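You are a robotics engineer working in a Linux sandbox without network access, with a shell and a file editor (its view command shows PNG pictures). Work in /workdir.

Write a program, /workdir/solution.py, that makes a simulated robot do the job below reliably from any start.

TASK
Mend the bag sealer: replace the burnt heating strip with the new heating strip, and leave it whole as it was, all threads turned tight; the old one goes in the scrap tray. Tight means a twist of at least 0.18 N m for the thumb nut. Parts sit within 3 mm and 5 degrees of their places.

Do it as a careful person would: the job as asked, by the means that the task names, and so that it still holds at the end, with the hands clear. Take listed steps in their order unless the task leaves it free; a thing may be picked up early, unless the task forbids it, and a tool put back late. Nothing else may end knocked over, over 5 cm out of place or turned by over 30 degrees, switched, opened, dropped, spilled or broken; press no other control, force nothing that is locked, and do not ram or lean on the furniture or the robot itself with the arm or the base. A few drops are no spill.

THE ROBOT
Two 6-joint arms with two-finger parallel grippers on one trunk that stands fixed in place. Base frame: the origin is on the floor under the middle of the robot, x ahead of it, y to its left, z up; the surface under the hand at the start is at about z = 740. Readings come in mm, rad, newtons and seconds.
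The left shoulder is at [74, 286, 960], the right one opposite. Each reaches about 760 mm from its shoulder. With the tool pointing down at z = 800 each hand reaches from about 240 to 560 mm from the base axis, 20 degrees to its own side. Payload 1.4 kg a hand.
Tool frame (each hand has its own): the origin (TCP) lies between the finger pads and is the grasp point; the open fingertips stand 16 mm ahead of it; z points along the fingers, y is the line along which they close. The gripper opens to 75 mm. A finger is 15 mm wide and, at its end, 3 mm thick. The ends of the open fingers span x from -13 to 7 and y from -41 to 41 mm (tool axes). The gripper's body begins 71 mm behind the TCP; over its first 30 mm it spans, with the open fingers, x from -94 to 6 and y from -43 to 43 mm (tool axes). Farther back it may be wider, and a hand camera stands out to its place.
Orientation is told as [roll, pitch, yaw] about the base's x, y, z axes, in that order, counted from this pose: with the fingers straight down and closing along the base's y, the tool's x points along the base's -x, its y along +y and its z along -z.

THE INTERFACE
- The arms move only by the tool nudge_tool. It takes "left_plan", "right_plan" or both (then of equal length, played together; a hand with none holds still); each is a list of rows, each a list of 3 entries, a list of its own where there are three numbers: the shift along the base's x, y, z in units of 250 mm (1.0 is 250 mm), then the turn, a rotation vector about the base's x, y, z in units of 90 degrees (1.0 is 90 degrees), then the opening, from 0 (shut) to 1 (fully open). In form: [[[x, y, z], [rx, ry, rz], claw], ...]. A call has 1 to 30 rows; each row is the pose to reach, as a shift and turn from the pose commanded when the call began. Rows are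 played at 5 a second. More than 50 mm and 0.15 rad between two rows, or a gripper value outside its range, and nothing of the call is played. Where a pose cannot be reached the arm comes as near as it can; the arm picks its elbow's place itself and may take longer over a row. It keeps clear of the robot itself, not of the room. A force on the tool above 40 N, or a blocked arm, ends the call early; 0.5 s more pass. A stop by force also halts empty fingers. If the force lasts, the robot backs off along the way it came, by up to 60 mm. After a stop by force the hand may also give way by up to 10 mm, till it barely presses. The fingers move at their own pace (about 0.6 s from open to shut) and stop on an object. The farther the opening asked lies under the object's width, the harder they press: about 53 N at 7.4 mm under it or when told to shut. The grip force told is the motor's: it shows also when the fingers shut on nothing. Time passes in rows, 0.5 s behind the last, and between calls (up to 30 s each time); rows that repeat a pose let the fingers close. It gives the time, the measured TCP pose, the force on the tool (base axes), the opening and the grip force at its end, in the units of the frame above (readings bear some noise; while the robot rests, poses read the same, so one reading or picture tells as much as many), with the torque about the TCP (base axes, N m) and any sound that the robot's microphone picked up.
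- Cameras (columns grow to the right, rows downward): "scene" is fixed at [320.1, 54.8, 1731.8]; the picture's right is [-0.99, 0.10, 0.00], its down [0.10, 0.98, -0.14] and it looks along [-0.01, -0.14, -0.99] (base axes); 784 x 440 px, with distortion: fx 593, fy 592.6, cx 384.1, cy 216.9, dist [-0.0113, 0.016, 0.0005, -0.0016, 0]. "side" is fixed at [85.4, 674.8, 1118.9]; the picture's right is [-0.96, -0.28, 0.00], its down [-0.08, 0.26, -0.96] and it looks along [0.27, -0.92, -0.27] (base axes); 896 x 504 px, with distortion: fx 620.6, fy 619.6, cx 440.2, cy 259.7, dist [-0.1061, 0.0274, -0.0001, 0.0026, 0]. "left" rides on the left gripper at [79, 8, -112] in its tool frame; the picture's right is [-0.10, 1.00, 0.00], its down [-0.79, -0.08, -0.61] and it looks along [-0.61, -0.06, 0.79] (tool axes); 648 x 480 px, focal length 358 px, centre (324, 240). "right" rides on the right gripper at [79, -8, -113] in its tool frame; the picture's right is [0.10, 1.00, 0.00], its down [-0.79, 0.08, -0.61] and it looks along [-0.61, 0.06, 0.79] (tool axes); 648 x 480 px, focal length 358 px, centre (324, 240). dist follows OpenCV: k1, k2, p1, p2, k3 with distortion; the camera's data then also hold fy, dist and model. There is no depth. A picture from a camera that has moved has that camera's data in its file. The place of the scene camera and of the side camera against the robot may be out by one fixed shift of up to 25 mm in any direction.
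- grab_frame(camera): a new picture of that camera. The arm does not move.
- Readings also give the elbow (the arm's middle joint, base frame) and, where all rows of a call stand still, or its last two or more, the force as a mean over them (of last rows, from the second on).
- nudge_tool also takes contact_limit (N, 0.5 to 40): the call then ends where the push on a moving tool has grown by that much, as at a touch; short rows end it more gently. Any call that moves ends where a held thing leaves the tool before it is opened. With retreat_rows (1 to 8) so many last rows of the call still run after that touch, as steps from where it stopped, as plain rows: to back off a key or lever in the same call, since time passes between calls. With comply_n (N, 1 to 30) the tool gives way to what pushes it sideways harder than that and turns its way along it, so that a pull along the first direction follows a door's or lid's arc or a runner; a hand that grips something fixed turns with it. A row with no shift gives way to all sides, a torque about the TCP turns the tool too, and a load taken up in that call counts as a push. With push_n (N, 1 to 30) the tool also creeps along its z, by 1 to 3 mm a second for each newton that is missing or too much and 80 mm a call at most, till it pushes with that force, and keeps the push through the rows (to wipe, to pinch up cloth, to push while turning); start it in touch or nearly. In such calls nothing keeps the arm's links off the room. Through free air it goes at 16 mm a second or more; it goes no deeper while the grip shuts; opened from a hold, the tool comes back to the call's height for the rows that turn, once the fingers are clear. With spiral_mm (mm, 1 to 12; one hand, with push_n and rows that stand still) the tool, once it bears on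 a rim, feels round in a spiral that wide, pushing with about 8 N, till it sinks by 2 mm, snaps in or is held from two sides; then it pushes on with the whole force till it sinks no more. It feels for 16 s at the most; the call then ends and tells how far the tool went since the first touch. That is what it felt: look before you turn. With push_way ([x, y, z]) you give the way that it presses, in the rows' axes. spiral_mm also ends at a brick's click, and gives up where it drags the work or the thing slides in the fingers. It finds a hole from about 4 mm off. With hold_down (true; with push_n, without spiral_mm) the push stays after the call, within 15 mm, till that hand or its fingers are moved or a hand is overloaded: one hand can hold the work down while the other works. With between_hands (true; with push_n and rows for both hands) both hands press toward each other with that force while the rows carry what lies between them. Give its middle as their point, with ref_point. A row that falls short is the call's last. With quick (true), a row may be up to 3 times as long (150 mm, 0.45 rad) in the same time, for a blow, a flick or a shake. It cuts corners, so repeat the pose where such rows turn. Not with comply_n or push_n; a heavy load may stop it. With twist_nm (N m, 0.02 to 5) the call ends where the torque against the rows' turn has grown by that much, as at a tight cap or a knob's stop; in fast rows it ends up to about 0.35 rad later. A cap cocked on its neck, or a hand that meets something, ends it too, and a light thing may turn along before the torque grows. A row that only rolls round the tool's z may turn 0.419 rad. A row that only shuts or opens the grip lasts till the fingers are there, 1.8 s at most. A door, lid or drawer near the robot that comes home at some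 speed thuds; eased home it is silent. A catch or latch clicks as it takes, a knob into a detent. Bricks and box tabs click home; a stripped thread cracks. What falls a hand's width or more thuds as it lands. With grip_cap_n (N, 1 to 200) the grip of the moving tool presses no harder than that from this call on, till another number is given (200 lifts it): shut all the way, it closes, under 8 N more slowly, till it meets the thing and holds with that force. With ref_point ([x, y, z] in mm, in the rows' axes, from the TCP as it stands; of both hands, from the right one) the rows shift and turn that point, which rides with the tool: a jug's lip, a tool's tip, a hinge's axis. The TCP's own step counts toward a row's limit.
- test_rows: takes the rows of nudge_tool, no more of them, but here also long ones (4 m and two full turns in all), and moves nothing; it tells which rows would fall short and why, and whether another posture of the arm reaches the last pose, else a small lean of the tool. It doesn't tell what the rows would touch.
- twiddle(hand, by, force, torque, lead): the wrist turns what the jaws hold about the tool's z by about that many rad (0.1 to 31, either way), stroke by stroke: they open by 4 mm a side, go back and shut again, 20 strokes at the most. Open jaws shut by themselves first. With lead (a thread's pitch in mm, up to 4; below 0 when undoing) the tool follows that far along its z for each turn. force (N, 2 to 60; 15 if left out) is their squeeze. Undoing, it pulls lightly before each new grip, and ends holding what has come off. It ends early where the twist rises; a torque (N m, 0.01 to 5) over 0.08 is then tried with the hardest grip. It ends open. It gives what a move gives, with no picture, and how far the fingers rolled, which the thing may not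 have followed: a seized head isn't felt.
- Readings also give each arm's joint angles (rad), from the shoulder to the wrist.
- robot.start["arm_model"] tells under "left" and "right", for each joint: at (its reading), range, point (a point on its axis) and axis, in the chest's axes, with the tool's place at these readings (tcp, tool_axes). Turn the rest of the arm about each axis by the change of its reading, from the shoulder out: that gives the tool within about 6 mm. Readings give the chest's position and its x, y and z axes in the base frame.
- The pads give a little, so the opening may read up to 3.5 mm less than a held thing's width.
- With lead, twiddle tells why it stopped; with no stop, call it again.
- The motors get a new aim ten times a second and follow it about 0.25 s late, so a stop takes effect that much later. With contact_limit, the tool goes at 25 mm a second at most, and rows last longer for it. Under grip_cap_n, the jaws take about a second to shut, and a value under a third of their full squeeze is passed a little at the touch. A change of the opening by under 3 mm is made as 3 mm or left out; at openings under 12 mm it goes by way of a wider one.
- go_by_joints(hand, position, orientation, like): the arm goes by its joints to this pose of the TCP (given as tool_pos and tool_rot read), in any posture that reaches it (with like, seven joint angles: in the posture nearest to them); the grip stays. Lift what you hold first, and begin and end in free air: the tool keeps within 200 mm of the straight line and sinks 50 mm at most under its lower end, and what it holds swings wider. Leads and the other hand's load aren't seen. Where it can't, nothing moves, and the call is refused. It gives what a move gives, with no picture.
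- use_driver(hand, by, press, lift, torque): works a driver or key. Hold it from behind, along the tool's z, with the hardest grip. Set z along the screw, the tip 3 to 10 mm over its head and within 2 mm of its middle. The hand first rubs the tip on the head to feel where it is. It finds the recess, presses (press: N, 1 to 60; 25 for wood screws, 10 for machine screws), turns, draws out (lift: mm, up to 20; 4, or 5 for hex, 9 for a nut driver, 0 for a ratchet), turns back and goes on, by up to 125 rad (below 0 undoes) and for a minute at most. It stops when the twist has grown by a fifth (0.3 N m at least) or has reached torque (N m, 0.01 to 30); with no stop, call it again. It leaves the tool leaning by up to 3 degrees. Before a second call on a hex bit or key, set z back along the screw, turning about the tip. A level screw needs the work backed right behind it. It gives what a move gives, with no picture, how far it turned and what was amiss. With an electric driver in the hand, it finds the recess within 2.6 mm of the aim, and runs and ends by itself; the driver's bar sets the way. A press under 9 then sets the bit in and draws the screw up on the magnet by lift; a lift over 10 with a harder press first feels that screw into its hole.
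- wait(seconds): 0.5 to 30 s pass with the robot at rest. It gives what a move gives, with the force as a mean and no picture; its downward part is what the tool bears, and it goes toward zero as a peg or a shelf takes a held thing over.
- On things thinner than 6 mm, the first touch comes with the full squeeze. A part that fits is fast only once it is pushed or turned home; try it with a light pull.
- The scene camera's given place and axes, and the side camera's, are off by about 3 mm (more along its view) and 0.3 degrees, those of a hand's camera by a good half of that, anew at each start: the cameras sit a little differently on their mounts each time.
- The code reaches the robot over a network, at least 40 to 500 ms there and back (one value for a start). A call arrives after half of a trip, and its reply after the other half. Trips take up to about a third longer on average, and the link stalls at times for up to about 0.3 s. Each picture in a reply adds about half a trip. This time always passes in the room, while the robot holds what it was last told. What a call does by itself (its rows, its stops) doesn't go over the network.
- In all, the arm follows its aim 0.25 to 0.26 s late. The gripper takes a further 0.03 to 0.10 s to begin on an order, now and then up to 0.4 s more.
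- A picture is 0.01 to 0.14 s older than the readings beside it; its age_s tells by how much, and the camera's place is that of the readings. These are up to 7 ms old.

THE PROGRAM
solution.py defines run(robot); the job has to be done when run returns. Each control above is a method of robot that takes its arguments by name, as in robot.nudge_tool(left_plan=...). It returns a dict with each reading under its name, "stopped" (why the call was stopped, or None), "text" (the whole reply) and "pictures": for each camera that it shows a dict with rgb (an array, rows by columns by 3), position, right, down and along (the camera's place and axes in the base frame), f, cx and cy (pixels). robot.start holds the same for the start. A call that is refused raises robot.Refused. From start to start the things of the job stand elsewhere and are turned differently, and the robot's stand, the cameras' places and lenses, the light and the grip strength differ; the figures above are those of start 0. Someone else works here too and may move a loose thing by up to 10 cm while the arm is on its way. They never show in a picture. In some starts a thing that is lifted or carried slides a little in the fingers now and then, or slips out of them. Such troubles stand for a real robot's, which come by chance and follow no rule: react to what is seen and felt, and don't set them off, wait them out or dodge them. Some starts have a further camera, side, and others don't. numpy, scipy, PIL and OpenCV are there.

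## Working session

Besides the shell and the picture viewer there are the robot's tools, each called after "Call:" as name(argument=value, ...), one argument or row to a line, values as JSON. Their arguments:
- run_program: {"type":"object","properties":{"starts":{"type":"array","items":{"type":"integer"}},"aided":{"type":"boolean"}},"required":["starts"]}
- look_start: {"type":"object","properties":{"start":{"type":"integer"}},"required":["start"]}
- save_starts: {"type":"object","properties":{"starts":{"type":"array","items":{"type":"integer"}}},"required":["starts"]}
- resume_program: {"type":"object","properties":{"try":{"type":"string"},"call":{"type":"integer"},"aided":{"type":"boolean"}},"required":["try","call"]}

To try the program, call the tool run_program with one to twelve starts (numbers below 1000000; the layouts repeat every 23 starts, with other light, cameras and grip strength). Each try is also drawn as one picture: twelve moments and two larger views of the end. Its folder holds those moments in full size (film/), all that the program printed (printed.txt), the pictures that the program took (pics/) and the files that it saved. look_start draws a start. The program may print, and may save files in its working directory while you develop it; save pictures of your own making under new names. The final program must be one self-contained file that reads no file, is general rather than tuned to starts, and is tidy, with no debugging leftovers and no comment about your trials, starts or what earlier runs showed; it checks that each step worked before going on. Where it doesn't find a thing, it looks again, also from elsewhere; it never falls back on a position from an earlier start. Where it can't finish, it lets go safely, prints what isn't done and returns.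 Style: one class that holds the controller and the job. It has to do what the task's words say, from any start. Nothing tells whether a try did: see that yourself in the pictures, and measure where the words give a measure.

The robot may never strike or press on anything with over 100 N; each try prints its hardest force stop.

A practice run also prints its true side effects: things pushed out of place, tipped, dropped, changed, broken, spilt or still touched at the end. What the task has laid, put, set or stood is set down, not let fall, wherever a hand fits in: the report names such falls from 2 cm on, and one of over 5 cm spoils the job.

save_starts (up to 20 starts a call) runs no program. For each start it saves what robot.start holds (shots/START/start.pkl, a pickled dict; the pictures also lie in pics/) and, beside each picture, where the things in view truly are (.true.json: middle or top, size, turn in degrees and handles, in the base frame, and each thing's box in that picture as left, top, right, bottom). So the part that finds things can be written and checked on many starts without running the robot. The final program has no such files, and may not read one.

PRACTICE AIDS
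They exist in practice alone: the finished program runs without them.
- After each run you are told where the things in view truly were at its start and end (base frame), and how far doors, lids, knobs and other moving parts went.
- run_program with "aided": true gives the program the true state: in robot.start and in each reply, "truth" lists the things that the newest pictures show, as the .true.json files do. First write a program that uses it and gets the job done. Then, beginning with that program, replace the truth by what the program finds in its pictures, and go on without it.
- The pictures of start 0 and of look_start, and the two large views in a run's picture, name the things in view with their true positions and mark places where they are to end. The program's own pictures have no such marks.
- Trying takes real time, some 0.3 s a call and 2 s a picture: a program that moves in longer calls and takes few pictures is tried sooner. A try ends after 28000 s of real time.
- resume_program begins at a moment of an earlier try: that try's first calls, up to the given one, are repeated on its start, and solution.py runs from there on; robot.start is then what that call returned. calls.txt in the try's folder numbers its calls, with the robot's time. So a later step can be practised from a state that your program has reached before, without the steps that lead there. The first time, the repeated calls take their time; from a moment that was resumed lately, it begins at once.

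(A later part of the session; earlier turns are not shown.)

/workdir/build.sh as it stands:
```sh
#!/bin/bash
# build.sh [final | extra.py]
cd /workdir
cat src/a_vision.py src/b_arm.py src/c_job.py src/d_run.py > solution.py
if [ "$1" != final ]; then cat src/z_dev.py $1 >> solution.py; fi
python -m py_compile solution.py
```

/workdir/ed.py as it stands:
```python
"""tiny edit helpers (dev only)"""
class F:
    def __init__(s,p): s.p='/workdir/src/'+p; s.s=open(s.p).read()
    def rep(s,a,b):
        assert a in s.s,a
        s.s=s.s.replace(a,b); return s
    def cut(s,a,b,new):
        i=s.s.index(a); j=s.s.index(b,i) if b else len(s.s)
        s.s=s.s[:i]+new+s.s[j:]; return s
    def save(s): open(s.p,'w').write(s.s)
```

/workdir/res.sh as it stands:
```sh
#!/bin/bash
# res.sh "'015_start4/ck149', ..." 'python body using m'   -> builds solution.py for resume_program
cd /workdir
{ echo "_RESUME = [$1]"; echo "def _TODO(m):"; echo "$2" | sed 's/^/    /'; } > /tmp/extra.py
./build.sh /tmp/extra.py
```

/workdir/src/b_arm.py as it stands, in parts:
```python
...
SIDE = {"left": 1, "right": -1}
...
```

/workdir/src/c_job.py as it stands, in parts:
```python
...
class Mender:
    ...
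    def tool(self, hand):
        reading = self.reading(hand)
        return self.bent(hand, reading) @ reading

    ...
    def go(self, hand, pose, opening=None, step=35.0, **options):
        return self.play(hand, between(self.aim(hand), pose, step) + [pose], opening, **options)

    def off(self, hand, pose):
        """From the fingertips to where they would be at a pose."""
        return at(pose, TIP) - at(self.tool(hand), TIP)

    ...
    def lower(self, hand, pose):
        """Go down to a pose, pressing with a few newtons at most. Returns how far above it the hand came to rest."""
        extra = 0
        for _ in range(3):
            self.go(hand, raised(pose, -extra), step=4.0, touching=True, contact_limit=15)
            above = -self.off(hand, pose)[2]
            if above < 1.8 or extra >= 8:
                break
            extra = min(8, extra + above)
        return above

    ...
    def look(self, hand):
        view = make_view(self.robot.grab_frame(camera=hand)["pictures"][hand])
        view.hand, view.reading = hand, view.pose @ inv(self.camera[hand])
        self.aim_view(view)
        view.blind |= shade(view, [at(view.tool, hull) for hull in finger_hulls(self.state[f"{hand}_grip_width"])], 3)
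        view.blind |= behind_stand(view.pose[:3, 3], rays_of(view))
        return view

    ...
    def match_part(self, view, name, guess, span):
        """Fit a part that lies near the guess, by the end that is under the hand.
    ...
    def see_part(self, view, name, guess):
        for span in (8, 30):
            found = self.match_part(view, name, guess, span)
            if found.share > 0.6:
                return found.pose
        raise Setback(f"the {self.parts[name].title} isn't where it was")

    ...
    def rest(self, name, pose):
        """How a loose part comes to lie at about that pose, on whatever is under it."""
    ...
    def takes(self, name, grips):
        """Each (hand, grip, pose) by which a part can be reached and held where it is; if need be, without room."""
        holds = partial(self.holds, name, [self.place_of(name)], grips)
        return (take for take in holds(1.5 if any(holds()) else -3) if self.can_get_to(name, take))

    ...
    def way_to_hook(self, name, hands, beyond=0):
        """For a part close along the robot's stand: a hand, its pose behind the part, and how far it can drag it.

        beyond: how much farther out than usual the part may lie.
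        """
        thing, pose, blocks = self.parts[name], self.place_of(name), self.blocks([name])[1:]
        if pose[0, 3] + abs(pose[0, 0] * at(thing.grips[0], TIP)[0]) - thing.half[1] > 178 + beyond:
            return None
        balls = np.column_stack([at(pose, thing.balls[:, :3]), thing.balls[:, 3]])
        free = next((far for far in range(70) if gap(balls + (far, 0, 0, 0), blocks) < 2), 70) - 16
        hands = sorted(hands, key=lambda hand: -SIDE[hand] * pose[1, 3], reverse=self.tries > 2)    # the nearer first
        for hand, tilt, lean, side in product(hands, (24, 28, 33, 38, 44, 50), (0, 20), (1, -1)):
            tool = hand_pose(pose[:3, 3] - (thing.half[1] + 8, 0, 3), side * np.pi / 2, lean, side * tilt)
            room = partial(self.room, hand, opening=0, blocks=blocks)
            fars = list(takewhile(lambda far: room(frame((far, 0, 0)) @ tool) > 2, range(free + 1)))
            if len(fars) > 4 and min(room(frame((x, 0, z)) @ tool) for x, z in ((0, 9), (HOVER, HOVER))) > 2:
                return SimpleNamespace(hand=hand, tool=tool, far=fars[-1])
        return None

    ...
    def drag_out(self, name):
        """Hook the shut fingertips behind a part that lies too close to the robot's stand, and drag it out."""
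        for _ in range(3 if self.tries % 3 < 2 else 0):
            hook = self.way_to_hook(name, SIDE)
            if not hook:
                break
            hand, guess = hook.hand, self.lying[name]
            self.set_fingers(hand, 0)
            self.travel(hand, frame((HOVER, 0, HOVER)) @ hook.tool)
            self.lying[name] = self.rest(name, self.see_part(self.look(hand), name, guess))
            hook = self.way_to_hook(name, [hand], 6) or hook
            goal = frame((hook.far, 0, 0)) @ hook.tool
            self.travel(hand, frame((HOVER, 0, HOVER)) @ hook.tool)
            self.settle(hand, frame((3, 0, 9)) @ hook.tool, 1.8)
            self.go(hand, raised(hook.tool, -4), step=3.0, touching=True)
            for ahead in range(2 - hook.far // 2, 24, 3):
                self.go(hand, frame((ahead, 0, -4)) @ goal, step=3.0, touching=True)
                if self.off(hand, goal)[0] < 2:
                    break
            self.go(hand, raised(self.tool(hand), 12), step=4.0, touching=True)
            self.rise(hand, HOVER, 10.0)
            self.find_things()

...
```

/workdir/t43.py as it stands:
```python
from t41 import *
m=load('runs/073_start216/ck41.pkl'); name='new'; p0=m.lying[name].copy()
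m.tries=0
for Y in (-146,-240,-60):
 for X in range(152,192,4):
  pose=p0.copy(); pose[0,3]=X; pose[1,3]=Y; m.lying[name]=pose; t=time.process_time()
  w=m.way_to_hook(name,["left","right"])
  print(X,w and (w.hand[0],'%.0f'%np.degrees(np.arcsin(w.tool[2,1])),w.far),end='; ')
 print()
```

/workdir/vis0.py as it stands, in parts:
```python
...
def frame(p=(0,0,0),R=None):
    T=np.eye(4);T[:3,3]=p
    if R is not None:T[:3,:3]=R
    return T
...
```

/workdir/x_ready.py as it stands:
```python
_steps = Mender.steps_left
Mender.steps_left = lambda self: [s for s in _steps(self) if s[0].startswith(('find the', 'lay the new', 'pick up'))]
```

```bash
cd /workdir && grep -n "locate.*new_strip\|SETBACK\|DRAG" runs/083_start46377/log.txt | cut -c1-200 | head -20; ls runs/083_start46377 | grep -v fit; ls runs/073_start216 | grep -v fit; sed -n '/^def behind_stand/,/^def /p' src/*.py; sed -n '/^def finger_hulls/,/^def /p' src/*.py
```

```text
21:  32.7 #22   locate 10 new_strip_model span 6 share 0.71 vis 1.0 chg [-0.75  1.25  0.05  0.    0.    0.18] sd [0.34 0.11 0.5  0.1  0.1  0.08]
22:  32.7 #22   locate 11 new_strip_model span 6 share 0.18 vis 1.0 chg [-3.11 -6.95  0.02  0.    0.    0.73] sd [0.57 0.24 0.5  0.1  0.1  0.17]
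28:  32.7 #22    DRAG right [ 181.3 -140.7  749. ] [ 0.   0.  90.2] [ 172.8 -138.7  760.7] [156.   0. -90.] 8
31:  41.7 #25   locate 12 new_strip_model span 8 share 0.49 vis 0.29 chg [-0.08  5.46  0.92 -0.01 -0.05  0.44] sd [15.    0.72  1.27  0.58  0.57  0.33]
32:  41.7 #25   locate 13 new_strip_model span 30 share 0.48 vis 0.29 chg [-0.08  5.43  0.95 -0.01 -0.06  0.46] sd [15.    0.72  1.26  0.58  0.57  0.33]
33:  41.7 #25 !! SETBACK drag_out the new strip isn't where it was
42:  50.5 #32   locate 16 new_strip_model span 6 share 0.65 vis 1.0 chg [-0.74 -0.31  0.03  0.   -0.    0.18] sd [0.32 0.11 0.5  0.1  0.1  0.08]
43:  50.5 #32   locate 17 new_strip_model span 6 share 0.18 vis 1.0 chg [-2.83 -7.2   0.02  0.    0.    0.69] sd [0.56 0.24 0.5  0.1  0.1  0.17]
50:  50.5 #32    DRAG right [ 180.3 -140.7  749. ] [ 0.  -0.  90.2] [ 172.8 -138.7  760.2] [152.   0. -90.] 9
53:  59.1 #35   locate 18 new_strip_model span 8 share 0.48 vis 0.29 chg [-0.14  4.63  1.75  0.06 -0.11  0.22] sd [15.    0.78  1.24  0.57  0.57  0.37]
54:  59.1 #35   locate 19 new_strip_model span 30 share 0.48 vis 0.29 chg [-0.14  4.64  1.73  0.06 -0.11  0.22] sd [15.    0.77  1.24  0.57  0.57  0.37]
55:  59.1 #35 !! SETBACK drag_out the new strip isn't where it was
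64:  67.7 #42   locate 22 new_strip_model span 6 share 0.66 vis 1.0 chg [-1.11 -0.28  0.03  0.   -0.    0.2 ] sd [0.34 0.11 0.5  0.1  0.1  0.08]
65:  67.7 #42   locate 23 new_strip_model span 6 share 0.17 vis 1.0 chg [-3.   -7.15  0.02  0.    0.    0.69] sd [0.59 0.24 0.5  0.1  0.1  0.17]
88: 106.3 #69   locate 24 new_strip_model span 8 share 0.91 vis 0.7 chg [-4.35  2.8   1.11 -0.19  0.35  0.16] sd [0.21 0.34 0.73 0.53 0.45 0.21]
102: 122.1 #80   locate 25 new_strip_model span 6 share 0.91 vis 0.42 chg [ 1.75 -1.02  0.35  5.02  0.31 -0.1 ] sd [0.26 0.31 0.53 0.94 0.51 0.24]
103: 122.1 #80   locate 26 new_strip_model span 30 share 0.9 vis 0.42 chg [ 1.77 -0.99  0.41  6.26  0.17 -0.17] sd [0.33 0.35 0.59 1.03 0.82 0.39]
116: 134.9 #91   locate 28 new_strip_model span 6 share 0.68 vis 1.0 chg [ 1.46 -0.85 -0.02 -0.   -0.01  0.12] sd [0.37 0.08 0.5  0.1  0.1  0.07]
117: 134.9 #91   locate 29 new_strip_model span 6 share 0.45 vis 1.0 chg [-9.78 -1.32  0.07 -0.   -0.    2.15] sd [0.68 0.11 0.5  0.1  0.1  0.11]
118: 134.9 #91   locate 30 new_strip_model span 6 share 0.55 vis 1.0 chg [-10.92   0.1    0.07  -0.    -0.    -3.87] sd [0.55 0.09 0.5  0.1  0.1  0.08]
calls.txt
ck22.pkl
ck32.pkl
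ck66.pkl
ck78.pkl
ck87.pkl
film
film.png
log.txt
pics
printed.txt
solution.py
calls.txt
film.png
log.txt
printed.txt
solution.py
def behind_stand(eye, rays):
    """Which rays from a camera run into the robot's stand, or pass the table's edge."""
    slope = rays[..., 0] / np.maximum(-rays[..., 2], 1e-6)
    return np.any([eye[0] + slope * max(0, eye[2] - z) < x for x, z in STAND], axis=0)


def arm_balls(hand, pose, opening):
def finger_hulls(width):
    """Points around each finger and the gripper's body, in the tool frame."""
    finger = np.array([(7, 0, 16), (-3, 0, 16), (7, 3, 16), (-3, 3, 16), (-55, 0, -32), (-55, 14, -32),
                       (7, 0, -60), (7, 38, -58), (7, 30, -36), (-60, 0, -60), (-60, 38, -58)], float)
    finger[:, 1] += width / 2
    return [finger, finger * (1, -1, 1), box((-94, 8), (-62, 62), (-90, -60))]


def colours(rgb):
```

View /workdir/runs/083_start46377/fit012.jpg

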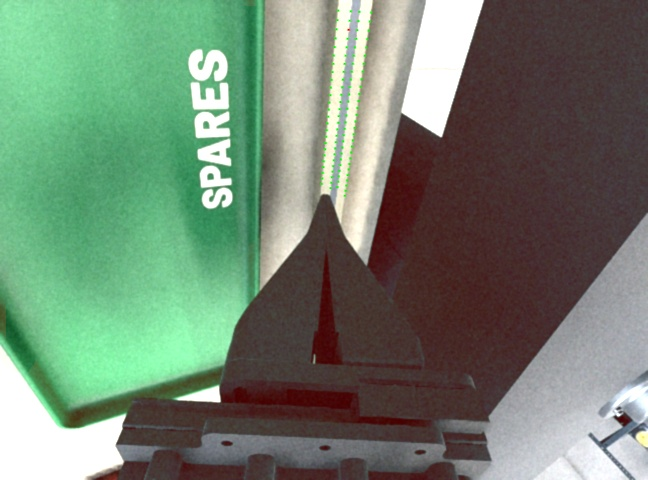

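```bash
cd /workdir && for s in 46193 46354 46285 46400 46423; do echo == $s; grep -A6 "DRAG" runs/083_start$s/log.txt | grep "DRAG\|span 8" | cut -c1-150 | head -4; done
```

```text
== 46193
  32.0 #22    DRAG right [ 179.7 -144.   749. ] [ 0.   0.  90.7] [ 172.2 -142.   760.2] [152.   0. -90.] 8
  40.9 #25   locate 12 new_strip_model span 8 share 0.49 vis 0.28 chg [-0.16  3.1   2.04  0.11 -0.11  0.07] sd [15.    0.74  1.24  0.57  0.57  0.35]
  49.3 #32    DRAG right [ 179.7 -144.2  749. ] [ 0.   0.  90.7] [ 172.2 -142.2  760.2] [152.   0. -90.] 8
  57.7 #35   locate 18 new_strip_model span 8 share 0.49 vis 0.29 chg [-0.13  3.37  1.98  0.11 -0.1   0.06] sd [15.    0.74  1.24  0.57  0.57  0.35]
== 46354
  36.6 #22    DRAG right [ 179.3 -142.   749. ] [ 0.  -0.  90.4] [ 171.8 -140.   760.1] [152.   0. -90.] 9
  46.4 #25   locate 11 new_strip_model span 8 share 0.48 vis 0.28 chg [-0.13  2.26  1.95  0.09 -0.11  0.15] sd [15.    0.8   1.27  0.57  0.57  0.37]
  56.0 #32    DRAG right [ 178.7 -142.   749. ] [ 0.  -0.  90.4] [ 171.2 -140.   760.1] [152.   0. -90.] 10
  65.7 #35   locate 17 new_strip_model span 8 share 0.49 vis 0.29 chg [-0.14  1.8   1.92  0.08 -0.12  0.08] sd [15.    0.75  1.25  0.57  0.57  0.35]
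== 46285
  35.1 #22    DRAG right [ 180.7 -142.3  749. ] [ 0.   0.  90.6] [ 173.2 -140.3  760.2] [152.   0. -90.] 7
  44.8 #25   locate 13 new_strip_model span 8 share 0.48 vis 0.27 chg [-0.08  3.4   1.45  0.06 -0.07  0.28] sd [15.    0.79  1.25  0.57  0.57  0.37]
  54.1 #32    DRAG right [ 180.7 -142.4  749. ] [ 0.   0.  90.6] [ 173.2 -140.4  760.2] [152.   0. -90.] 7
  63.6 #35   locate 20 new_strip_model span 8 share 0.49 vis 0.27 chg [-0.09  3.44  1.49  0.05 -0.08  0.22] sd [15.    0.77  1.25  0.57  0.57  0.37]
== 46400
  37.7 #22    DRAG right [ 179.4 -143.1  749. ] [ 0.  -0.  91.1] [ 171.9 -141.1  760.2] [152.   0. -90.] 11
  48.5 #25   locate 13 new_strip_model span 8 share 0.49 vis 0.28 chg [-0.12  5.08  1.93  0.08 -0.09  0.18] sd [15.    0.79  1.26  0.57  0.57  0.37]
  59.0 #32    DRAG right [ 179.4 -142.9  749. ] [ 0. -0. 91.] [ 171.9 -140.9  760.2] [152.   0. -90.] 11
  69.5 #35   locate 20 new_strip_model span 8 share 0.48 vis 0.28 chg [-0.14  4.62  1.93  0.08 -0.11  0.14] sd [15.    0.75  1.24  0.57  0.57  0.36]
== 46423
  31.4 #22    DRAG right [ 180.4 -137.8  749. ] [ 0.  -0.  90.3] [ 171.9 -135.8  760.6] [156.   0. -90.] 8
  39.8 #25   locate 12 new_strip_model span 8 share 0.48 vis 0.29 chg [-0.06  5.46  1.31  0.01 -0.03  0.4 ] sd [15.    0.65  1.19  0.58  0.57  0.32]
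  70.9 #45    DRAG right [ 179.9 -139.   749. ] [ 0.  -0.  90.5] [ 172.4 -137.   760.1] [152.   0. -90.] 8
  79.2 #48   locate 23 new_strip_model span 8 share 0.49 vis 0.28 chg [-0.05  5.2   0.87 -0.01 -0.04  0.31] sd [15.    0.75  1.23  0.57  0.57  0.36]
```

```bash
cd /workdir && cat > /tmp/e4.py <<'EOF'
import sys; sys.path.insert(0,'/workdir')
from ed import F
F('c_job.py').rep('''            hand, guess = hook.hand, self.lying[name]
''','''            hand = hook.hand
''').rep('''            self.lying[name] = self.rest(name, self.see_part(self.look(hand), name, guess))
            hook = self.way_to_hook(name, [hand], 6) or hook
''','''            found = self.match_part(self.look(hand), name, self.lying[name], 8)
            if found.share > 0.4:    # a bar shows only its long sides from here
                self.lying[name] = self.rest(name, found.pose)
                hook = self.way_to_hook(name, [hand], 6) or hook
''').save()
EOF
python /tmp/e4.py; ./build.sh x_ready.py; sed -i "s#runs/073_start216/ck41.pkl#runs/083_start46377/ck22.pkl#" t43.py; python t43.py
```

```text
152 None; 156 ('r', '-50', 26); 160 ('r', '-44', 29); 164 ('r', '44', 25); 168 ('r', '38', 21); 172 ('r', '33', 17); 176 ('r', '28', 13); 180 ('r', '24', 9); 184 ('r', '24', 5); 188 None; 
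152 None; 156 None; 160 ('r', '50', 19); 164 ('r', '44', 23); 168 ('r', '38', 19); 172 ('r', '33', 15); 176 ('r', '28', 11); 180 ('r', '28', 7); 184 None; 188 None; 
152 None; 156 ('r', '50', 29); 160 ('r', '44', 32); 164 ('r', '44', 28); 168 ('r', '38', 24); 172 ('r', '33', 20); 176 ('r', '28', 16); 180 ('r', '24', 12); 184 ('r', '24', 8); 188 None; 
```

Call:
run_program(
  starts=[46193,46354,46285,46377,46400,46423],
)

```text
start 46193: the program ran to its end; ended at 95 s after 64 calls; force stops 0; side effects: none; picture: runs/084_start46193/film.png
truly, at the start (base frame, mm): bag sealer middle [434.0, -133.0, 803.0], turned -99.0 degrees; new heating strip middle [178.0, -143.0, 744.0], turned 90.0 degrees; strip cover middle [443.0, -106.0, 823.0], turned -99.0 degrees; thumb nut middle [460.0, 0.0, 836.0], turned -99.0 degrees; thumb nut middle [425.0, -213.0, 836.0], turned -99.0 degrees; scrap tray top [326.0, 144.0, 744.0], turned -178.0 degrees; sealer arm middle [394.0, -405.0, 958.0], turned to 140.0 degrees (shut 0.0, open 140.0); spares tray middle [271.0, -161.0, 748.0], turned -92.0 degrees; scrap tray middle [326.0, 144.0, 748.0], turned -178.0 degrees; bag sealer leaflet middle [676.0, -97.0, 873.0], turned -81.0 degrees
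truly, at the end (base frame, mm): bag sealer middle [434.0, -133.0, 803.0], turned -99.0 degrees; new heating strip middle [271.0, -155.0, 748.0], turned 95.0 degrees; strip cover middle [443.0, -106.0, 823.0], turned -99.0 degrees; thumb nut middle [460.0, 0.0, 836.0], turned -99.0 degrees; thumb nut middle [425.0, -213.0, 836.0], turned -99.0 degrees; scrap tray top [326.0, 144.0, 744.0], turned -178.0 degrees; sealer arm middle [394.0, -405.0, 958.0], turned to 140.0 degrees (shut 0.0, open 140.0); spares tray middle [271.0, -161.0, 748.0], turned -92.0 degrees; scrap tray middle [326.0, 144.0, 748.0], turned -178.0 degrees
truly, parts that move: sealer arm turns from 0 (shut) to 140 (open) degrees: 140 at the start, 140 to 140 on the way, 140 at the end
The sealer is mended.
cpu 21

start 46354: the program ran to its end; ended at 111 s after 63 calls; force stops 0; side effects: none; picture: runs/084_start46354/film.png
truly, at the start (base frame, mm): bag sealer middle [434.0, -133.0, 803.0], turned -99.0 degrees; new heating strip middle [178.0, -143.0, 744.0], turned 90.0 degrees; strip cover middle [443.0, -106.0, 823.0], turned -99.0 degrees; thumb nut middle [460.0, 0.0, 836.0], turned -99.0 degrees; thumb nut middle [425.0, -213.0, 836.0], turned -99.0 degrees; scrap tray top [326.0, 144.0, 744.0], turned -178.0 degrees; sealer arm middle [394.0, -405.0, 958.0], turned to 140.0 degrees (shut 0.0, open 140.0); spares tray middle [271.0, -161.0, 748.0], turned -92.0 degrees; scrap tray middle [326.0, 144.0, 748.0], turned -178.0 degrees; bag sealer leaflet middle [676.0, -97.0, 873.0], turned -81.0 degrees
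truly, at the end (base frame, mm): bag sealer middle [434.0, -133.0, 803.0], turned -99.0 degrees; new heating strip middle [274.0, -159.0, 748.0], turned 96.0 degrees; strip cover middle [443.0, -106.0, 823.0], turned -99.0 degrees; thumb nut middle [460.0, 0.0, 836.0], turned -99.0 degrees; thumb nut middle [425.0, -213.0, 836.0], turned -99.0 degrees; scrap tray top [326.0, 144.0, 744.0], turned -178.0 degrees; sealer arm middle [394.0, -405.0, 958.0], turned to 140.0 degrees (shut 0.0, open 140.0); spares tray middle [271.0, -161.0, 748.0], turned -92.0 degrees; scrap tray middle [326.0, 144.0, 748.0], turned -178.0 degrees
truly, parts that move: sealer arm turns from 0 (shut) to 140 (open) degrees: 140 at the start, 140 to 140 on the way, 140 at the end
The sealer is mended.
cpu 22

start 46285: the program ran to its end; ended at 103 s after 62 calls; force stops 0; side effects: none; picture: runs/084_start46285/film.png
truly, at the start (base frame, mm): bag sealer middle [434.0, -133.0, 803.0], turned -99.0 degrees; new heating strip middle [178.0, -143.0, 744.0], turned 90.0 degrees; strip cover middle [443.0, -106.0, 823.0], turned -99.0 degrees; thumb nut middle [460.0, 0.0, 836.0], turned -99.0 degrees; thumb nut middle [425.0, -213.0, 836.0], turned -99.0 degrees; scrap tray top [326.0, 144.0, 744.0], turned -178.0 degrees; sealer arm middle [394.0, -405.0, 958.0], turned to 140.0 degrees (shut 0.0, open 140.0); spares tray middle [271.0, -161.0, 748.0], turned -92.0 degrees; scrap tray middle [326.0, 144.0, 748.0], turned -178.0 degrees; bag sealer leaflet middle [676.0, -97.0, 873.0], turned -81.0 degrees
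truly, at the end (base frame, mm): bag sealer middle [434.0, -133.0, 803.0], turned -99.0 degrees; new heating strip middle [270.0, -156.0, 748.0], turned 80.0 degrees; strip cover middle [443.0, -106.0, 823.0], turned -99.0 degrees; thumb nut middle [460.0, 0.0, 836.0], turned -99.0 degrees; thumb nut middle [425.0, -213.0, 836.0], turned -99.0 degrees; scrap tray top [326.0, 144.0, 744.0], turned -178.0 degrees; sealer arm middle [394.0, -405.0, 958.0], turned to 140.0 degrees (shut 0.0, open 140.0); spares tray middle [271.0, -161.0, 748.0], turned -92.0 degrees; scrap tray middle [326.0, 144.0, 748.0], turned -178.0 degrees
truly, parts that move: sealer arm turns from 0 (shut) to 140 (open) degrees: 140 at the start, 140 to 140 on the way, 140 at the end
The sealer is mended.
cpu 22

start 46377: the program ran to its end; ended at 94 s after 62 calls; force stops 0; side effects: none; picture: runs/084_start46377/film.png
truly, at the start (base frame, mm): bag sealer middle [434.0, -133.0, 803.0], turned -99.0 degrees; new heating strip middle [178.0, -143.0, 744.0], turned 90.0 degrees; strip cover middle [443.0, -106.0, 823.0], turned -99.0 degrees; thumb nut middle [460.0, 0.0, 836.0], turned -99.0 degrees; thumb nut middle [425.0, -213.0, 836.0], turned -99.0 degrees; burnt heating strip middle [443.0, -106.0, 821.0], turned -99.0 degrees; scrap tray top [326.0, 144.0, 744.0], turned -178.0 degrees; sealer arm middle [394.0, -405.0, 958.0], turned to 140.0 degrees (shut 0.0, open 140.0); spares tray middle [271.0, -161.0, 748.0], turned -92.0 degrees; scrap tray middle [326.0, 144.0, 748.0], turned -178.0 degrees; bag sealer leaflet middle [676.0, -97.0, 873.0], turned -81.0 degrees
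truly, at the end (base frame, mm): bag sealer middle [434.0, -133.0, 803.0], turned -99.0 degrees; new heating strip middle [272.0, -155.0, 748.0], turned 80.0 degrees; strip cover middle [443.0, -106.0, 823.0], turned -99.0 degrees; thumb nut middle [460.0, 0.0, 836.0], turned -99.0 degrees; thumb nut middle [425.0, -213.0, 836.0], turned -99.0 degrees; burnt heating strip middle [443.0, -106.0, 821.0], turned -99.0 degrees; scrap tray top [326.0, 144.0, 744.0], turned -178.0 degrees; sealer arm middle [394.0, -405.0, 958.0], turned to 140.0 degrees (shut 0.0, open 140.0); spares tray middle [271.0, -161.0, 748.0], turned -92.0 degrees; scrap tray middle [326.0, 144.0, 748.0], turned -178.0 degrees
truly, parts that move: sealer arm turns from 0 (shut) to 140 (open) degrees: 140 at the start, 140 to 140 on the way, 140 at the end
The sealer is mended.
cpu 22

start 46400: the program ran to its end; ended at 116 s after 62 calls; force stops 0; side effects: none; picture: runs/084_start46400/film.png
truly, at the start (base frame, mm): bag sealer middle [434.0, -133.0, 803.0], turned -99.0 degrees; new heating strip middle [178.0, -143.0, 744.0], turned 90.0 degrees; strip cover middle [443.0, -106.0, 823.0], turned -99.0 degrees; thumb nut middle [460.0, 0.0, 836.0], turned -99.0 degrees; thumb nut middle [425.0, -213.0, 836.0], turned -99.0 degrees; scrap tray top [326.0, 144.0, 744.0], turned -178.0 degrees; sealer arm middle [394.0, -405.0, 958.0], turned to 140.0 degrees (shut 0.0, open 140.0); scrap tray middle [326.0, 144.0, 748.0], turned -178.0 degrees; spares tray middle [271.0, -161.0, 748.0], turned -92.0 degrees
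truly, at the end (base frame, mm): bag sealer middle [434.0, -133.0, 803.0], turned -99.0 degrees; new heating strip middle [272.0, -157.0, 748.0], turned 96.0 degrees; strip cover middle [443.0, -106.0, 823.0], turned -99.0 degrees; thumb nut middle [460.0, 0.0, 836.0], turned -99.0 degrees; thumb nut middle [425.0, -213.0, 836.0], turned -99.0 degrees; scrap tray top [326.0, 144.0, 744.0], turned -178.0 degrees; sealer arm middle [394.0, -405.0, 958.0], turned to 140.0 degrees (shut 0.0, open 140.0); spares tray middle [271.0, -161.0, 748.0], turned -92.0 degrees; scrap tray middle [326.0, 144.0, 748.0], turned -178.0 degrees
truly, parts that move: sealer arm turns from 0 (shut) to 140 (open) degrees: 140 at the start, 140 to 140 on the way, 140 at the end
The sealer is mended.
cpu 22

start 46423: the program ran to its end; ended at 88 s after 60 calls; force stops 0; side effects: none; picture: runs/084_start46423/film.png
truly, at the start (base frame, mm): bag sealer middle [434.0, -133.0, 803.0], turned -99.0 degrees; new heating strip middle [179.0, -143.0, 744.0], turned 90.0 degrees; strip cover middle [443.0, -106.0, 823.0], turned -99.0 degrees; thumb nut middle [460.0, 1.0, 836.0], turned -99.0 degrees; thumb nut middle [426.0, -213.0, 836.0], turned -99.0 degrees; scrap tray top [326.0, 144.0, 744.0], turned -178.0 degrees; sealer arm middle [394.0, -404.0, 958.0], turned to 140.0 degrees (shut 0.0, open 140.0); spares tray middle [271.0, -161.0, 748.0], turned -92.0 degrees; scrap tray middle [326.0, 144.0, 748.0], turned -178.0 degrees; bag sealer leaflet middle [676.0, -96.0, 873.0], turned -81.0 degrees
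truly, at the end (base frame, mm): bag sealer middle [434.0, -133.0, 803.0], turned -99.0 degrees; new heating strip middle [273.0, -156.0, 748.0], turned 81.0 degrees; strip cover middle [443.0, -106.0, 823.0], turned -99.0 degrees; thumb nut middle [460.0, 1.0, 836.0], turned -99.0 degrees; thumb nut middle [426.0, -213.0, 836.0], turned -99.0 degrees; scrap tray top [326.0, 144.0, 744.0], turned -178.0 degrees; sealer arm middle [394.0, -404.0, 958.0], turned to 140.0 degrees (shut 0.0, open 140.0); spares tray middle [271.0, -161.0, 748.0], turned -92.0 degrees; scrap tray middle [326.0, 144.0, 748.0], turned -178.0 degrees
truly, parts that move: sealer arm turns from 0 (shut) to 140 (open) degrees: 140 at the start, 140 to 140 on the way, 140 at the end
The sealer is mended.
cpu 21
```

```bash
cd /workdir && cp -r src src_bak16; for s in 46193 46354 46285 46377 46400 46423; do echo == $s $(grep "shift" runs/084_start$s/log.txt | sed -e "s/.*'new': '/ /" | cut -c1-24); done; for s in 46285 46423; do echo == $s; grep "SETBACK\|CHECKPOINT\|STRAY\|EXAM\|shift" runs/083_start$s/log.txt | uniq | sed -e "s/shift.*'new': '/new /" | cut -c1-150; done
```

```text
== 46193 [ 179.9 -141. 749. ] [ 189.5 -139.4 749. ] [ 272. -153. 753.] [ 0
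== 46354 [ 181.5 -143. 749. ] [ 188.1 -141.5 749. ] [ 274.2 -158.6 753. ]
== 46285 [ 181. -142.6 749. ] [ 192. -140.9 749.1] [ 273.7 -152.1 753. ]
== 46377 [ 180.5 -140.1 749. ] [ 190.5 -141.5 749. ] [ 273. -152. 753.1]
== 46400 [ 180.1 -142.2 749. ] [ 188.4 -143.8 749. ] [ 273.4 -155.3 753. ]
== 46423 [ 180.5 -138.9 749. ] [ 196.7 -103.9 749. ] [ 274.6 -151.2 753. ]
== 46285
  35.1 #22    new [ 180.7 -142.3  749. ] [ 0.   0.  90.6]'}
  35.1 #22 CHECKPOINT survey 22
  44.8 #25 !! SETBACK drag_out the new strip isn't where it was
  54.1 #32    new [ 180.7 -142.4  749. ] [ 0.   0.  90.6]'}
  54.1 #32 CHECKPOINT regroup 32
  63.6 #35 !! SETBACK drag_out the new strip isn't where it was
  72.8 #42    new [ 180.7 -141.7  749. ] [ 0.  -0.  90.6]'}
 109.4 #66 CHECKPOINT regroup 66
 137.2 #79 !! SETBACK park the fingers missed the new strip
 146.2 #86    new [ 162.3 -145.3  749. ] [ -0.    0.  -85.5]'}
 146.2 #86    STRAY new (118, 7) [ 162.3 -145.3  749. ] [ -0.    0.  -85.5] truth []
 194.8 #110 CHECKPOINT regroup 110
 200.1 #113 !! SETBACK drag_out the new strip isn't where it was
 209.0 #120    new [ 162.2 -145.4  749. ] [ -0.    0.  -85.5]'}
 209.0 #120    STRAY new (118, 7) [ 162.2 -145.4  749. ] [ -0.    0.  -85.5] truth []
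 257.1 #144 CHECKPOINT regroup 144
 262.4 #147 !! SETBACK drag_out the new strip isn't where it was
 271.4 #154    new [ 162.3 -146.2  749. ] [ -0.    0.  -85.5]'}
 271.4 #154    STRAY new (118, 7) [ 162.3 -146.2  749. ] [ -0.    0.  -85.5] truth []
 319.9 #178 CHECKPOINT regroup 178
 319.9 #178 !! SETBACK examine the new strip isn't where it seemed to be
 538.5 #207    new [ 431.5 -114.2  824.2] [  0.    0.  -99.3]'}
 538.5 #207    STRAY new (118, 7) [ 431.5 -114.2  824.2] [  0.    0.  -99.3] truth []
 587.6 #232 CHECKPOINT regroup 232
 597.8 #236 !! SETBACK examine the new strip isn't where it seemed to be
 824.1 #267    new [617.5  71.5 754. ] [  0.    0.  -21.1]'}
 824.1 #267    STRAY new (118, 4.5) [617.5  71.5 754. ] [  0.    0.  -21.1] truth []
 873.8 #292 CHECKPOINT regroup 292
 883.5 #296 !! SETBACK examine the new strip isn't where it seemed to be
== 46423
  31.4 #22    new [ 180.4 -137.8  749. ] [ 0.  -0.  90.3]'}
  31.4 #22 CHECKPOINT survey 22
  39.8 #25 !! SETBACK drag_out the new strip isn't where it was
  70.9 #45    new [ 179.9 -139.   749. ] [ 0.  -0.  90.5]'}
  70.9 #45 CHECKPOINT regroup 45
  79.2 #48 !! SETBACK drag_out the new strip isn't where it was
 110.3 #68    new [ 180.4 -141.1  749. ] [ 0.   0.  90.8]'}
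 141.2 #92 CHECKPOINT regroup 92
 157.4 #103 !! SETBACK lift the new strip slipped out of the fingers
 164.4 #110    new [ 181.8 -145.2  749. ] [ 0.  0. 91.]'}
 164.4 #110    STRAY new (118, 7) [ 181.8 -145.2  749. ] [ 0.  0. 91.] truth []
 207.2 #134 CHECKPOINT regroup 134
 217.6 #138 !! SETBACK drag_out the new strip isn't where it was
 248.9 #158    new [ 181.4 -144.6  749. ] [ 0.  -0.  90.8]'}
 248.9 #158    STRAY new (118, 7) [ 181.4 -144.6  749. ] [ 0.  -0.  90.8] truth []
 292.0 #182 CHECKPOINT regroup 182
 302.6 #186 !! SETBACK drag_out the new strip isn't where it was
 334.6 #206    new [ 181.8 -144.5  749. ] [ 0.  0. 91.]'}
 334.6 #206    STRAY new (118, 7) [ 181.8 -144.5  749. ] [ 0.  0. 91.] truth []
 377.3 #230 CHECKPOINT regroup 230
 382.0 #233    EXAMINED new (118, 7) 9 upright [ 178.  -146.1  749. ] [ 0.  0. 91.]
 405.2 #246 !! SETBACK park the fingers missed the new strip
 414.3 #253    new [ 173.9 -147.8  749. ] [ -0.   -0.  -88.3]'}
 414.3 #253    STRAY new (118, 7) [ 173.9 -147.8  749. ] [ -0.   -0.  -88.3] truth []
 458.2 #277 CHECKPOINT regroup 277
 468.6 #281 !! SETBACK drag_out the new strip isn't where it was
 502.3 #301    new [ 174.1 -147.7  749. ] [ -0.   -0.  -88.4]'}
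 502.3 #301    STRAY new (118, 7) [ 174.1 -147.7  749. ] [ -0.   -0.  -88.4] truth []
 546.2 #325 CHECKPOINT regroup 325
 556.6 #329 !! SETBACK drag_out the new strip isn't where it was
```

```bash
cd /workdir && cat > /tmp/e5.py <<'EOF'
import sys; sys.path.insert(0,'/workdir')
from ed import F
F('c_job.py').rep('''        for _ in range(3 if self.tries % 3 < 2 else 0):
            hook = self.way_to_hook(name, SIDE)
            if not hook:
                break
''','''        for _ in range(3):
            hook = self.way_to_hook(name, SIDE)
            if not hook or self.tries % 3 == 2 and any(self.takes(name, self.parts[name].grips)):
                break
''').rep('''blocks) < 2), 70) - 16''','''blocks) < 2), 70) - 14''').rep('''        """Hook the shut fingertips behind a part that lies too close to the robot's stand, and drag it out."""
''','''        """Hook the shut fingertips behind a part that lies too close to the robot's stand, and drag it out.

        If that keeps going wrong, a part that can be taken at all is left to a tilted grip.
        """
''').save()
EOF
python /tmp/e5.py; ./res.sh "'083_start46285/ck110'" '_steps = Mender.steps_left
Mender.steps_left = lambda self: [s for s in _steps(self) if s[0].startswith(("find the", "lay the new", "pick up"))]
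m.tries = 0
m.run()'
```

```text
(no output)
```

Call:
resume_program(
  try="083_start46285",
  call=110,
)

```text
start 46285: the program ran to its end; ended at 664 s after 233 calls; force stops 0; side effects: none; picture: runs/085_start46285/film.png
truly, at the start (base frame, mm): bag sealer middle [434.0, -133.0, 803.0], turned -99.0 degrees; new heating strip middle [178.0, -143.0, 744.0], turned 90.0 degrees; strip cover middle [443.0, -106.0, 823.0], turned -99.0 degrees; thumb nut middle [460.0, 0.0, 836.0], turned -99.0 degrees; thumb nut middle [425.0, -213.0, 836.0], turned -99.0 degrees; scrap tray top [326.0, 144.0, 744.0], turned -178.0 degrees; sealer arm middle [394.0, -405.0, 958.0], turned to 140.0 degrees (shut 0.0, open 140.0); spares tray middle [271.0, -161.0, 748.0], turned -92.0 degrees; scrap tray middle [326.0, 144.0, 748.0], turned -178.0 degrees; bag sealer leaflet middle [676.0, -97.0, 873.0], turned -81.0 degrees
truly, at the end (base frame, mm): bag sealer middle [435.0, -133.0, 803.0], turned -99.0 degrees; new heating strip middle [270.0, -169.0, 748.0], turned 81.0 degrees; strip cover middle [444.0, -106.0, 823.0], turned -99.0 degrees; thumb nut middle [461.0, 0.0, 836.0], turned -99.0 degrees; thumb nut middle [427.0, -213.0, 836.0], turned -99.0 degrees; scrap tray top [326.0, 144.0, 744.0], turned -178.0 degrees; sealer arm middle [396.0, -405.0, 958.0], turned to 140.0 degrees (shut 0.0, open 140.0); spares tray middle [271.0, -161.0, 748.0], turned -92.0 degrees; scrap tray middle [326.0, 144.0, 748.0], turned -178.0 degrees
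truly, parts that move: sealer arm turns from 0 (shut) to 140 (open) degrees: 140 at the start, 140 to 140 on the way, 140 at the end
resume 083_start46285/ck110.pkl 3.5
Setback: the right arm was stopped on its way.
Setback: the right arm was stopped on its way.
Setback: no free way for the right hand.
Setback: no free way for the right hand.
Setback: no free way for the right hand.
The sealer is mended.
cpu 151
```

```bash
cd /workdir && grep -v "locate\|CHECKPOINT\|> regroup\|> way_to" runs/085_start46285/log.txt | sed -e "s/shift.*'new': '/new /" -e 's/M\[[^]]*\] w/w/' | cut -c1-330 | head -42
```

```text
 195.1 #110 > recover
 195.1 #110 > drag_out new
 195.1 #110    DRAG right [ 162.3 -145.3  749. ] [ -0.    0.  -85.5] [ 158.4 -147.3  757.5] [-136.    0.   90.] 20
 197.2 #111   nudge r n3 d[ 0. -0.  0.] r[ 0.  0. -0.]  -> [398.3, 73.5, 939.3] F[0.4, 0.3, -0.7] w0.0 40N 
 202.4 #112   nudge r n22 d[-212.5 -219.1 -156.1] r[ -46.8   45.3 -135.3]  -> [185.6, -145.7, 787.2] F[-0.3, 1.2, -0.9] w0.0 39N 
 202.4 #113    DRAG right [ 157.7 -145.7  749. ] [  0.    0.  -85.8] [ 155.  -147.7  756.3] [-130.    0.   90.] 24
 204.1 #114   nudge r n2 d[-2.7 -0.7 -0.3] r[-0.   6.  -0.6]  -> [183.6, -145.7, 786.5] F[-1.0, 0.5, 0.2] w0.0 40N 
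 205.6 #115   nudge r n4 d[-25.4  -0.1 -18.8] r[0.2 0.3 0.2]  -> [158.3, -147.0, 769.0] F[0.1, -0.2, -0.6] w0.0 40N 
 207.6 #116   nudge r n6 d[ -3.4   0.5 -13.7] r[-0.2  0.   0.1]  -> [150.9, -146.7, 760.0] F[0.6, 0.0, 2.1] w0.0 40N 
 209.5 #117   nudge r n6 d[14.  -0.1 -0. ] r[ 0. -0. -0.]  -> [161.0, -146.2, 761.3] F[-0.2, 0.9, 2.2] w0.0 40N 
 210.6 #118   nudge r n2 d[ 3. -0. -0.] r[ 0. -0. -0.]  -> [164.5, -146.3, 761.4] F[-0.7, -0.4, 2.0] w0.0 39N 
 211.8 #119   nudge r n2 d[ 3. -0. -0.] r[ 0. -0. -0.]  -> [167.3, -146.2, 761.5] F[-0.8, 0.0, 2.2] w0.0 40N 
 212.9 #120   nudge r n2 d[ 3. -0. -0.] r[ 0. -0. -0.]  -> [170.6, -145.7, 761.7] F[-1.1, -0.1, 1.6] w0.0 40N 
 214.0 #121   nudge r n2 d[ 3. -0. -0.] r[ 0. -0. -0.]  -> [172.0, -145.9, 761.8] F[0.1, 0.7, 1.5] w0.0 40N 
 215.1 #122   nudge r n2 d[ 3. -0. -0.] r[ 0. -0. -0.]  -> [171.9, -147.8, 762.2] F[-2.0, -0.2, 1.1] w0.0 40N ['the right forearm leant on something, up to 7 N']
 216.2 #123   nudge r n2 d[ 3. -0. -0.] r[ 0. -0. -0.]  -> [171.4, -148.9, 765.2] F[-1.8, 0.3, 1.5] w0.0 39N ['the right forearm leant on something, up to 10 N']
 217.4 #124   nudge r n2 d[ 3. -0. -0.] r[ 0. -0. -0.]  -> [170.4, -149.7, 768.6] F[-1.2, -0.4, 1.7] w0.0 40N ['the right forearm leant on something, up to 13 N']
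 218.5 #125   nudge r n2 d[ 3. -0. -0.] r[ 0. -0. -0.]  -> [169.9, -150.7, 771.8] F[-3.4, 0.5, 2.1] w0.0 40N ['the right forearm leant on something, up to 15 N']
 219.6 #126   nudge r n2 d[ 3. -0. -0.] r[ 0. -0. -0.]  -> [169.2, -151.6, 775.1] F[-2.9, -0.6, 1.9] w0.0 40N ['the right forearm leant on something, up to 17 N']
 220.7 #127   nudge r n2 d[ 3. -0. -0.] r[ 0. -0. -0.]  -> [168.8, -152.4, 778.7] F[-4.2, 0.3, 2.3] w0.0 40N ['the right forearm leant on something, up to 21 N']
 221.9 #128   nudge r n2 d[ 3. -0. -0.] r[ 0. -0. -0.]  -> [169.8, -152.7, 781.4] F[-4.1, 0.5, 2.7] w0.0 40N ['the right forearm leant on something, up to 27 N']
 225.4 #129   nudge r n14 d[-32.   -6.1  38.6] r[-3.1  7.9  1.4]  -> [168.9, -152.2, 791.1] F[-0.1, 0.4, 0.3] w0.0 40N ['the right forearm leant on something, up to 21 N']
 226.3 #130   nudge r n4 d[13.1  0.4 25.7] r[-0.   0.3  0.3]  -> [168.9, -152.1, 791.1] F[0.2, -0.4, -0.5] w0.0 40N ["right hand out of reach, approached as far as the arm can: row 1 (row 1: the arm would meet the robot's body; short by 9.0 mm and 0.0 rad)"]
 226.3 #130 > find_things
 227.3 #131   nudge r n15 d[  61.  -186.1  189.7] r[ 49.2 -44.9  81.2]  -> [168.9, -152.1, 791.1] F[-0.8, -0.1, -0.3] w0.0 40N ["right hand out of reach, approached as far as the arm can: row 1 (row 1: the arm would meet the robot's body; short by 19.0 mm and 0.122 rad)"]
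 227.3 #131 !! SETBACK find_things the right arm was stopped on its way
 228.8 #132   nudge r n3 d[ 0. -0. -0.] r[-0. -0. -0.]  -> [169.0, -151.8, 791.2] F[0.6, -0.5, -0.6] w10.0 0N 
 229.7 #133   nudge r n5 d[14.2  0.2 28.1] r[ 0.   0.  -0.3]  -> [168.9, -152.1, 792.1] F[0.7, -0.3, -0.5] w10.0 0N ["right hand out of reach, approached as far as the arm can: row 1 (row 1: the arm would meet the robot's body; short by 7.0 mm and 0.0 rad)"]
 229.7 #134 > find_things
 232.2 #135   nudge r n15 d[  61.3 -186.2  189.6] r[ 49.3 -45.3  81.4]  -> [168.9, -152.1, 792.1] F[-0.1, 0.3, -0.6] w10.0 0N ["right hand out of reach, approached as far as the arm can: row 1 (row 1: the arm would meet the robot's body; short by 20.0 mm and 0.122 rad)"]
 232.2 #135 !! SETBACK find_things the right arm was stopped on its way
 233.7 #136   nudge r n3 d[ 0. -0. -0.] r[-0. -0. -0.]  -> [171.0, -151.9, 790.3] F[-0.1, -0.6, -0.2] w20.0 0N 
 235.4 #137   nudge r n5 d[16.2  0.1 26.2] r[ 0.3 -0.7  0.2]  -> [185.6, -151.8, 817.8] F[-0.8, 0.3, -0.7] w20.0 0N 
 235.4 #138 > find_things
 240.3 #139   nudge r n15 d[  49.5 -186.4  172.9] r[ 48.4 -44.9  81.4]  -> [235.8, -339.0, 990.9] F[0.4, 0.3, 0.7] w20.0 0N 
 240.3 #142    new [ 174.7 -145.   749. ] [ -0.    0.  -85.8]'}
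 240.3 #142    STRAY new (118, 7) [ 174.7 -145.   749. ] [ -0.    0.  -85.8] truth []
 259.1 #144   nudge l n4 d[ 34.8  16.8 -43.2] r[  9.1 -17.8   6.8]  -> [267.3, 413.9, 947.0] F[0.1, 0.1, -0.5] w74.8 0N 
 264.1 #146   nudge l n19 d[  16.1 -167.2   -1.5] r[  0.1   0.2 -41.6]  -> [282.0, 244.8, 945.1] F[0.1, -0.8, -0.3] w74.8 0N 
 266.4 #148   nudge l n6 d[   1.  -163.8    0.8] r[ -0.6  -0.3 -31.9]  -> [283.3, 83.0, 945.3] F[-0.4, 0.9, -0.7] w74.8 0N 
 269.1 #150   nudge l n8 d[140.5 164.1   0.9] r[ 0.4  0.2 35.9]  -> [424.0, 245.9, 947.0] F[-1.5, 0.2, -0.6] w74.8 0N 
 271.4 #152   nudge l n6 d[  -0.5 -165.9   -0.4] r[  0.    0.2 -22.8]  -> [423.0, 78.5, 946.9] F[-1.8, 1.1, -0.2] w74.8 0N 
```

```bash
cd /workdir && cat > /tmp/e6.py <<'EOF'
import sys; sys.path.insert(0,'/workdir')
from ed import F
F('c_job.py').rep('''            for ahead in range(2 - hook.far // 2, 24, 3):
                self.go(hand, frame((ahead, 0, -4)) @ goal, step=3.0, touching=True)
                if self.off(hand, goal)[0] < 2:
                    break
''','''            start = self.tool(hand)
            for ahead in range(2 - hook.far // 2, 24, 3):
                self.go(hand, frame((ahead, 0, -4)) @ goal, step=3.0, touching=True)
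                if self.off(hand, goal)[0] < 2 or self.off(hand, start)[2] < -3:    # it is there, or rides up
                    break
''').save()
EOF
python /tmp/e6.py; ./res.sh "'083_start46285/ck110'" '_steps = Mender.steps_left
Mender.steps_left = lambda self: [s for s in _steps(self) if s[0].startswith(("find the", "lay the new", "pick up"))]
m.tries = 0
m.run()'; grep "SETBACK\|DRAG\|shift\|EXAM" runs/085_start46285/log.txt | uniq | sed -e "s/shift.*'new': '/new /" | cut -c1-150 | tail -22
```

```text
 195.1 #110    DRAG right [ 162.3 -145.3  749. ] [ -0.    0.  -85.5] [ 158.4 -147.3  757.5] [-136.    0.   90.] 20
 202.4 #113    DRAG right [ 157.7 -145.7  749. ] [  0.    0.  -85.8] [ 155.  -147.7  756.3] [-130.    0.   90.] 24
 227.3 #131 !! SETBACK find_things the right arm was stopped on its way
 232.2 #135 !! SETBACK find_things the right arm was stopped on its way
 240.3 #142    new [ 174.7 -145.   749. ] [ -0.    0.  -85.8]'}
 289.5 #166    DRAG right [ 174.7 -145.   749. ] [ -0.    0.  -85.8] [ 169.5 -143.   758.6] [142.   0. -90.] 8
 292.6 #167 !! SETBACK examine no free way for the right hand
 297.8 #172    new [ 174.7 -143.3  749. ] [ -0.    0.  -85.8]'}
 348.6 #196    DRAG left [ 174.7 -143.3  749. ] [ -0.    0.  -85.8] [ 169.3 -139.7  758.4] [-140.3   15.6  102.6] 8
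 378.1 #213    new [ 172.6 -148.7  749. ] [ -0.   -0.  -85.4]'}
 378.1 #213    DRAG left [ 172.6 -148.7  749. ] [ -0.   -0.  -85.4] [ 168.5 -145.1  757.4] [-134.2   14.2  104.2] 10
 402.2 #216    DRAG left [ 176.5 -148.2  749. ] [  0.    0.  -85.5] [ 171.2 -144.6  758.4] [-140.3   15.6  102.6] 6
 419.6 #228    new [ 172.3 -149.7  749. ] [ -0.   -0.  -85.3]'}
 419.6 #228    DRAG left [ 172.3 -149.7  749. ] [ -0.   -0.  -85.3] [ 168.2 -146.1  757.4] [-134.2   14.2  104.2] 10
 463.6 #244    new [ 178.4 -149.4  749. ] [ -0.    0.  -85.3]'}
 483.9 #245 !! SETBACK examine no free way for the right hand
 483.9 #249    new [ 178.4 -149.4  749. ] [ -0.    0.  -85.3]'}
 538.5 #274 !! SETBACK examine no free way for the right hand
 569.2 #292    new [ 180.2 -149.7  749. ] [ -0.    0.  -85.1]'}
 625.4 #319    EXAMINED new (118, 7) 9 upright [ 178.  -150.7  749. ] [ 0.   0.  95.1]
 625.4 #319    DRAG left [ 178.  -150.7  749. ] [ 0.   0.  95.1] [ 171.6 -147.1  759.2] [-145.4   16.7  101.2] 7
 662.5 #343    new [ 272.9 -168.1  753.1] [ 0.   0.  80.9]'}
```

Call:
resume_program(
  try="083_start46285",
  call=110,
)

```text
start 46285: the program ran to its end; ended at 405 s after 101 calls; force stops 0; side effects: none; picture: runs/086_start46285/film.png
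truly, at the start (base frame, mm): bag sealer middle [434.0, -133.0, 803.0], turned -99.0 degrees; new heating strip middle [178.0, -143.0, 744.0], turned 90.0 degrees; strip cover middle [443.0, -106.0, 823.0], turned -99.0 degrees; thumb nut middle [460.0, 0.0, 836.0], turned -99.0 degrees; thumb nut middle [425.0, -213.0, 836.0], turned -99.0 degrees; scrap tray top [326.0, 144.0, 744.0], turned -178.0 degrees; sealer arm middle [394.0, -405.0, 958.0], turned to 140.0 degrees (shut 0.0, open 140.0); spares tray middle [271.0, -161.0, 748.0], turned -92.0 degrees; scrap tray middle [326.0, 144.0, 748.0], turned -178.0 degrees; bag sealer leaflet middle [676.0, -97.0, 873.0], turned -81.0 degrees
truly, at the end (base frame, mm): bag sealer middle [434.0, -133.0, 803.0], turned -99.0 degrees; new heating strip middle [269.0, -170.0, 748.0], turned 81.0 degrees; strip cover middle [443.0, -106.0, 823.0], turned -99.0 degrees; thumb nut middle [460.0, 0.0, 836.0], turned -99.0 degrees; thumb nut middle [425.0, -213.0, 836.0], turned -99.0 degrees; scrap tray top [326.0, 144.0, 744.0], turned -178.0 degrees; sealer arm middle [394.0, -405.0, 958.0], turned to 140.0 degrees (shut 0.0, open 140.0); spares tray middle [271.0, -161.0, 748.0], turned -92.0 degrees; scrap tray middle [326.0, 144.0, 748.0], turned -178.0 degrees
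truly, parts that move: sealer arm turns from 0 (shut) to 140 (open) degrees: 140 at the start, 140 to 140 on the way, 140 at the end
resume 083_start46285/ck110.pkl 3.3
Setback: the fingers don't get around the new strip.
Setback: the fingers don't get around the new strip.
The sealer is mended.
cpu 72
```

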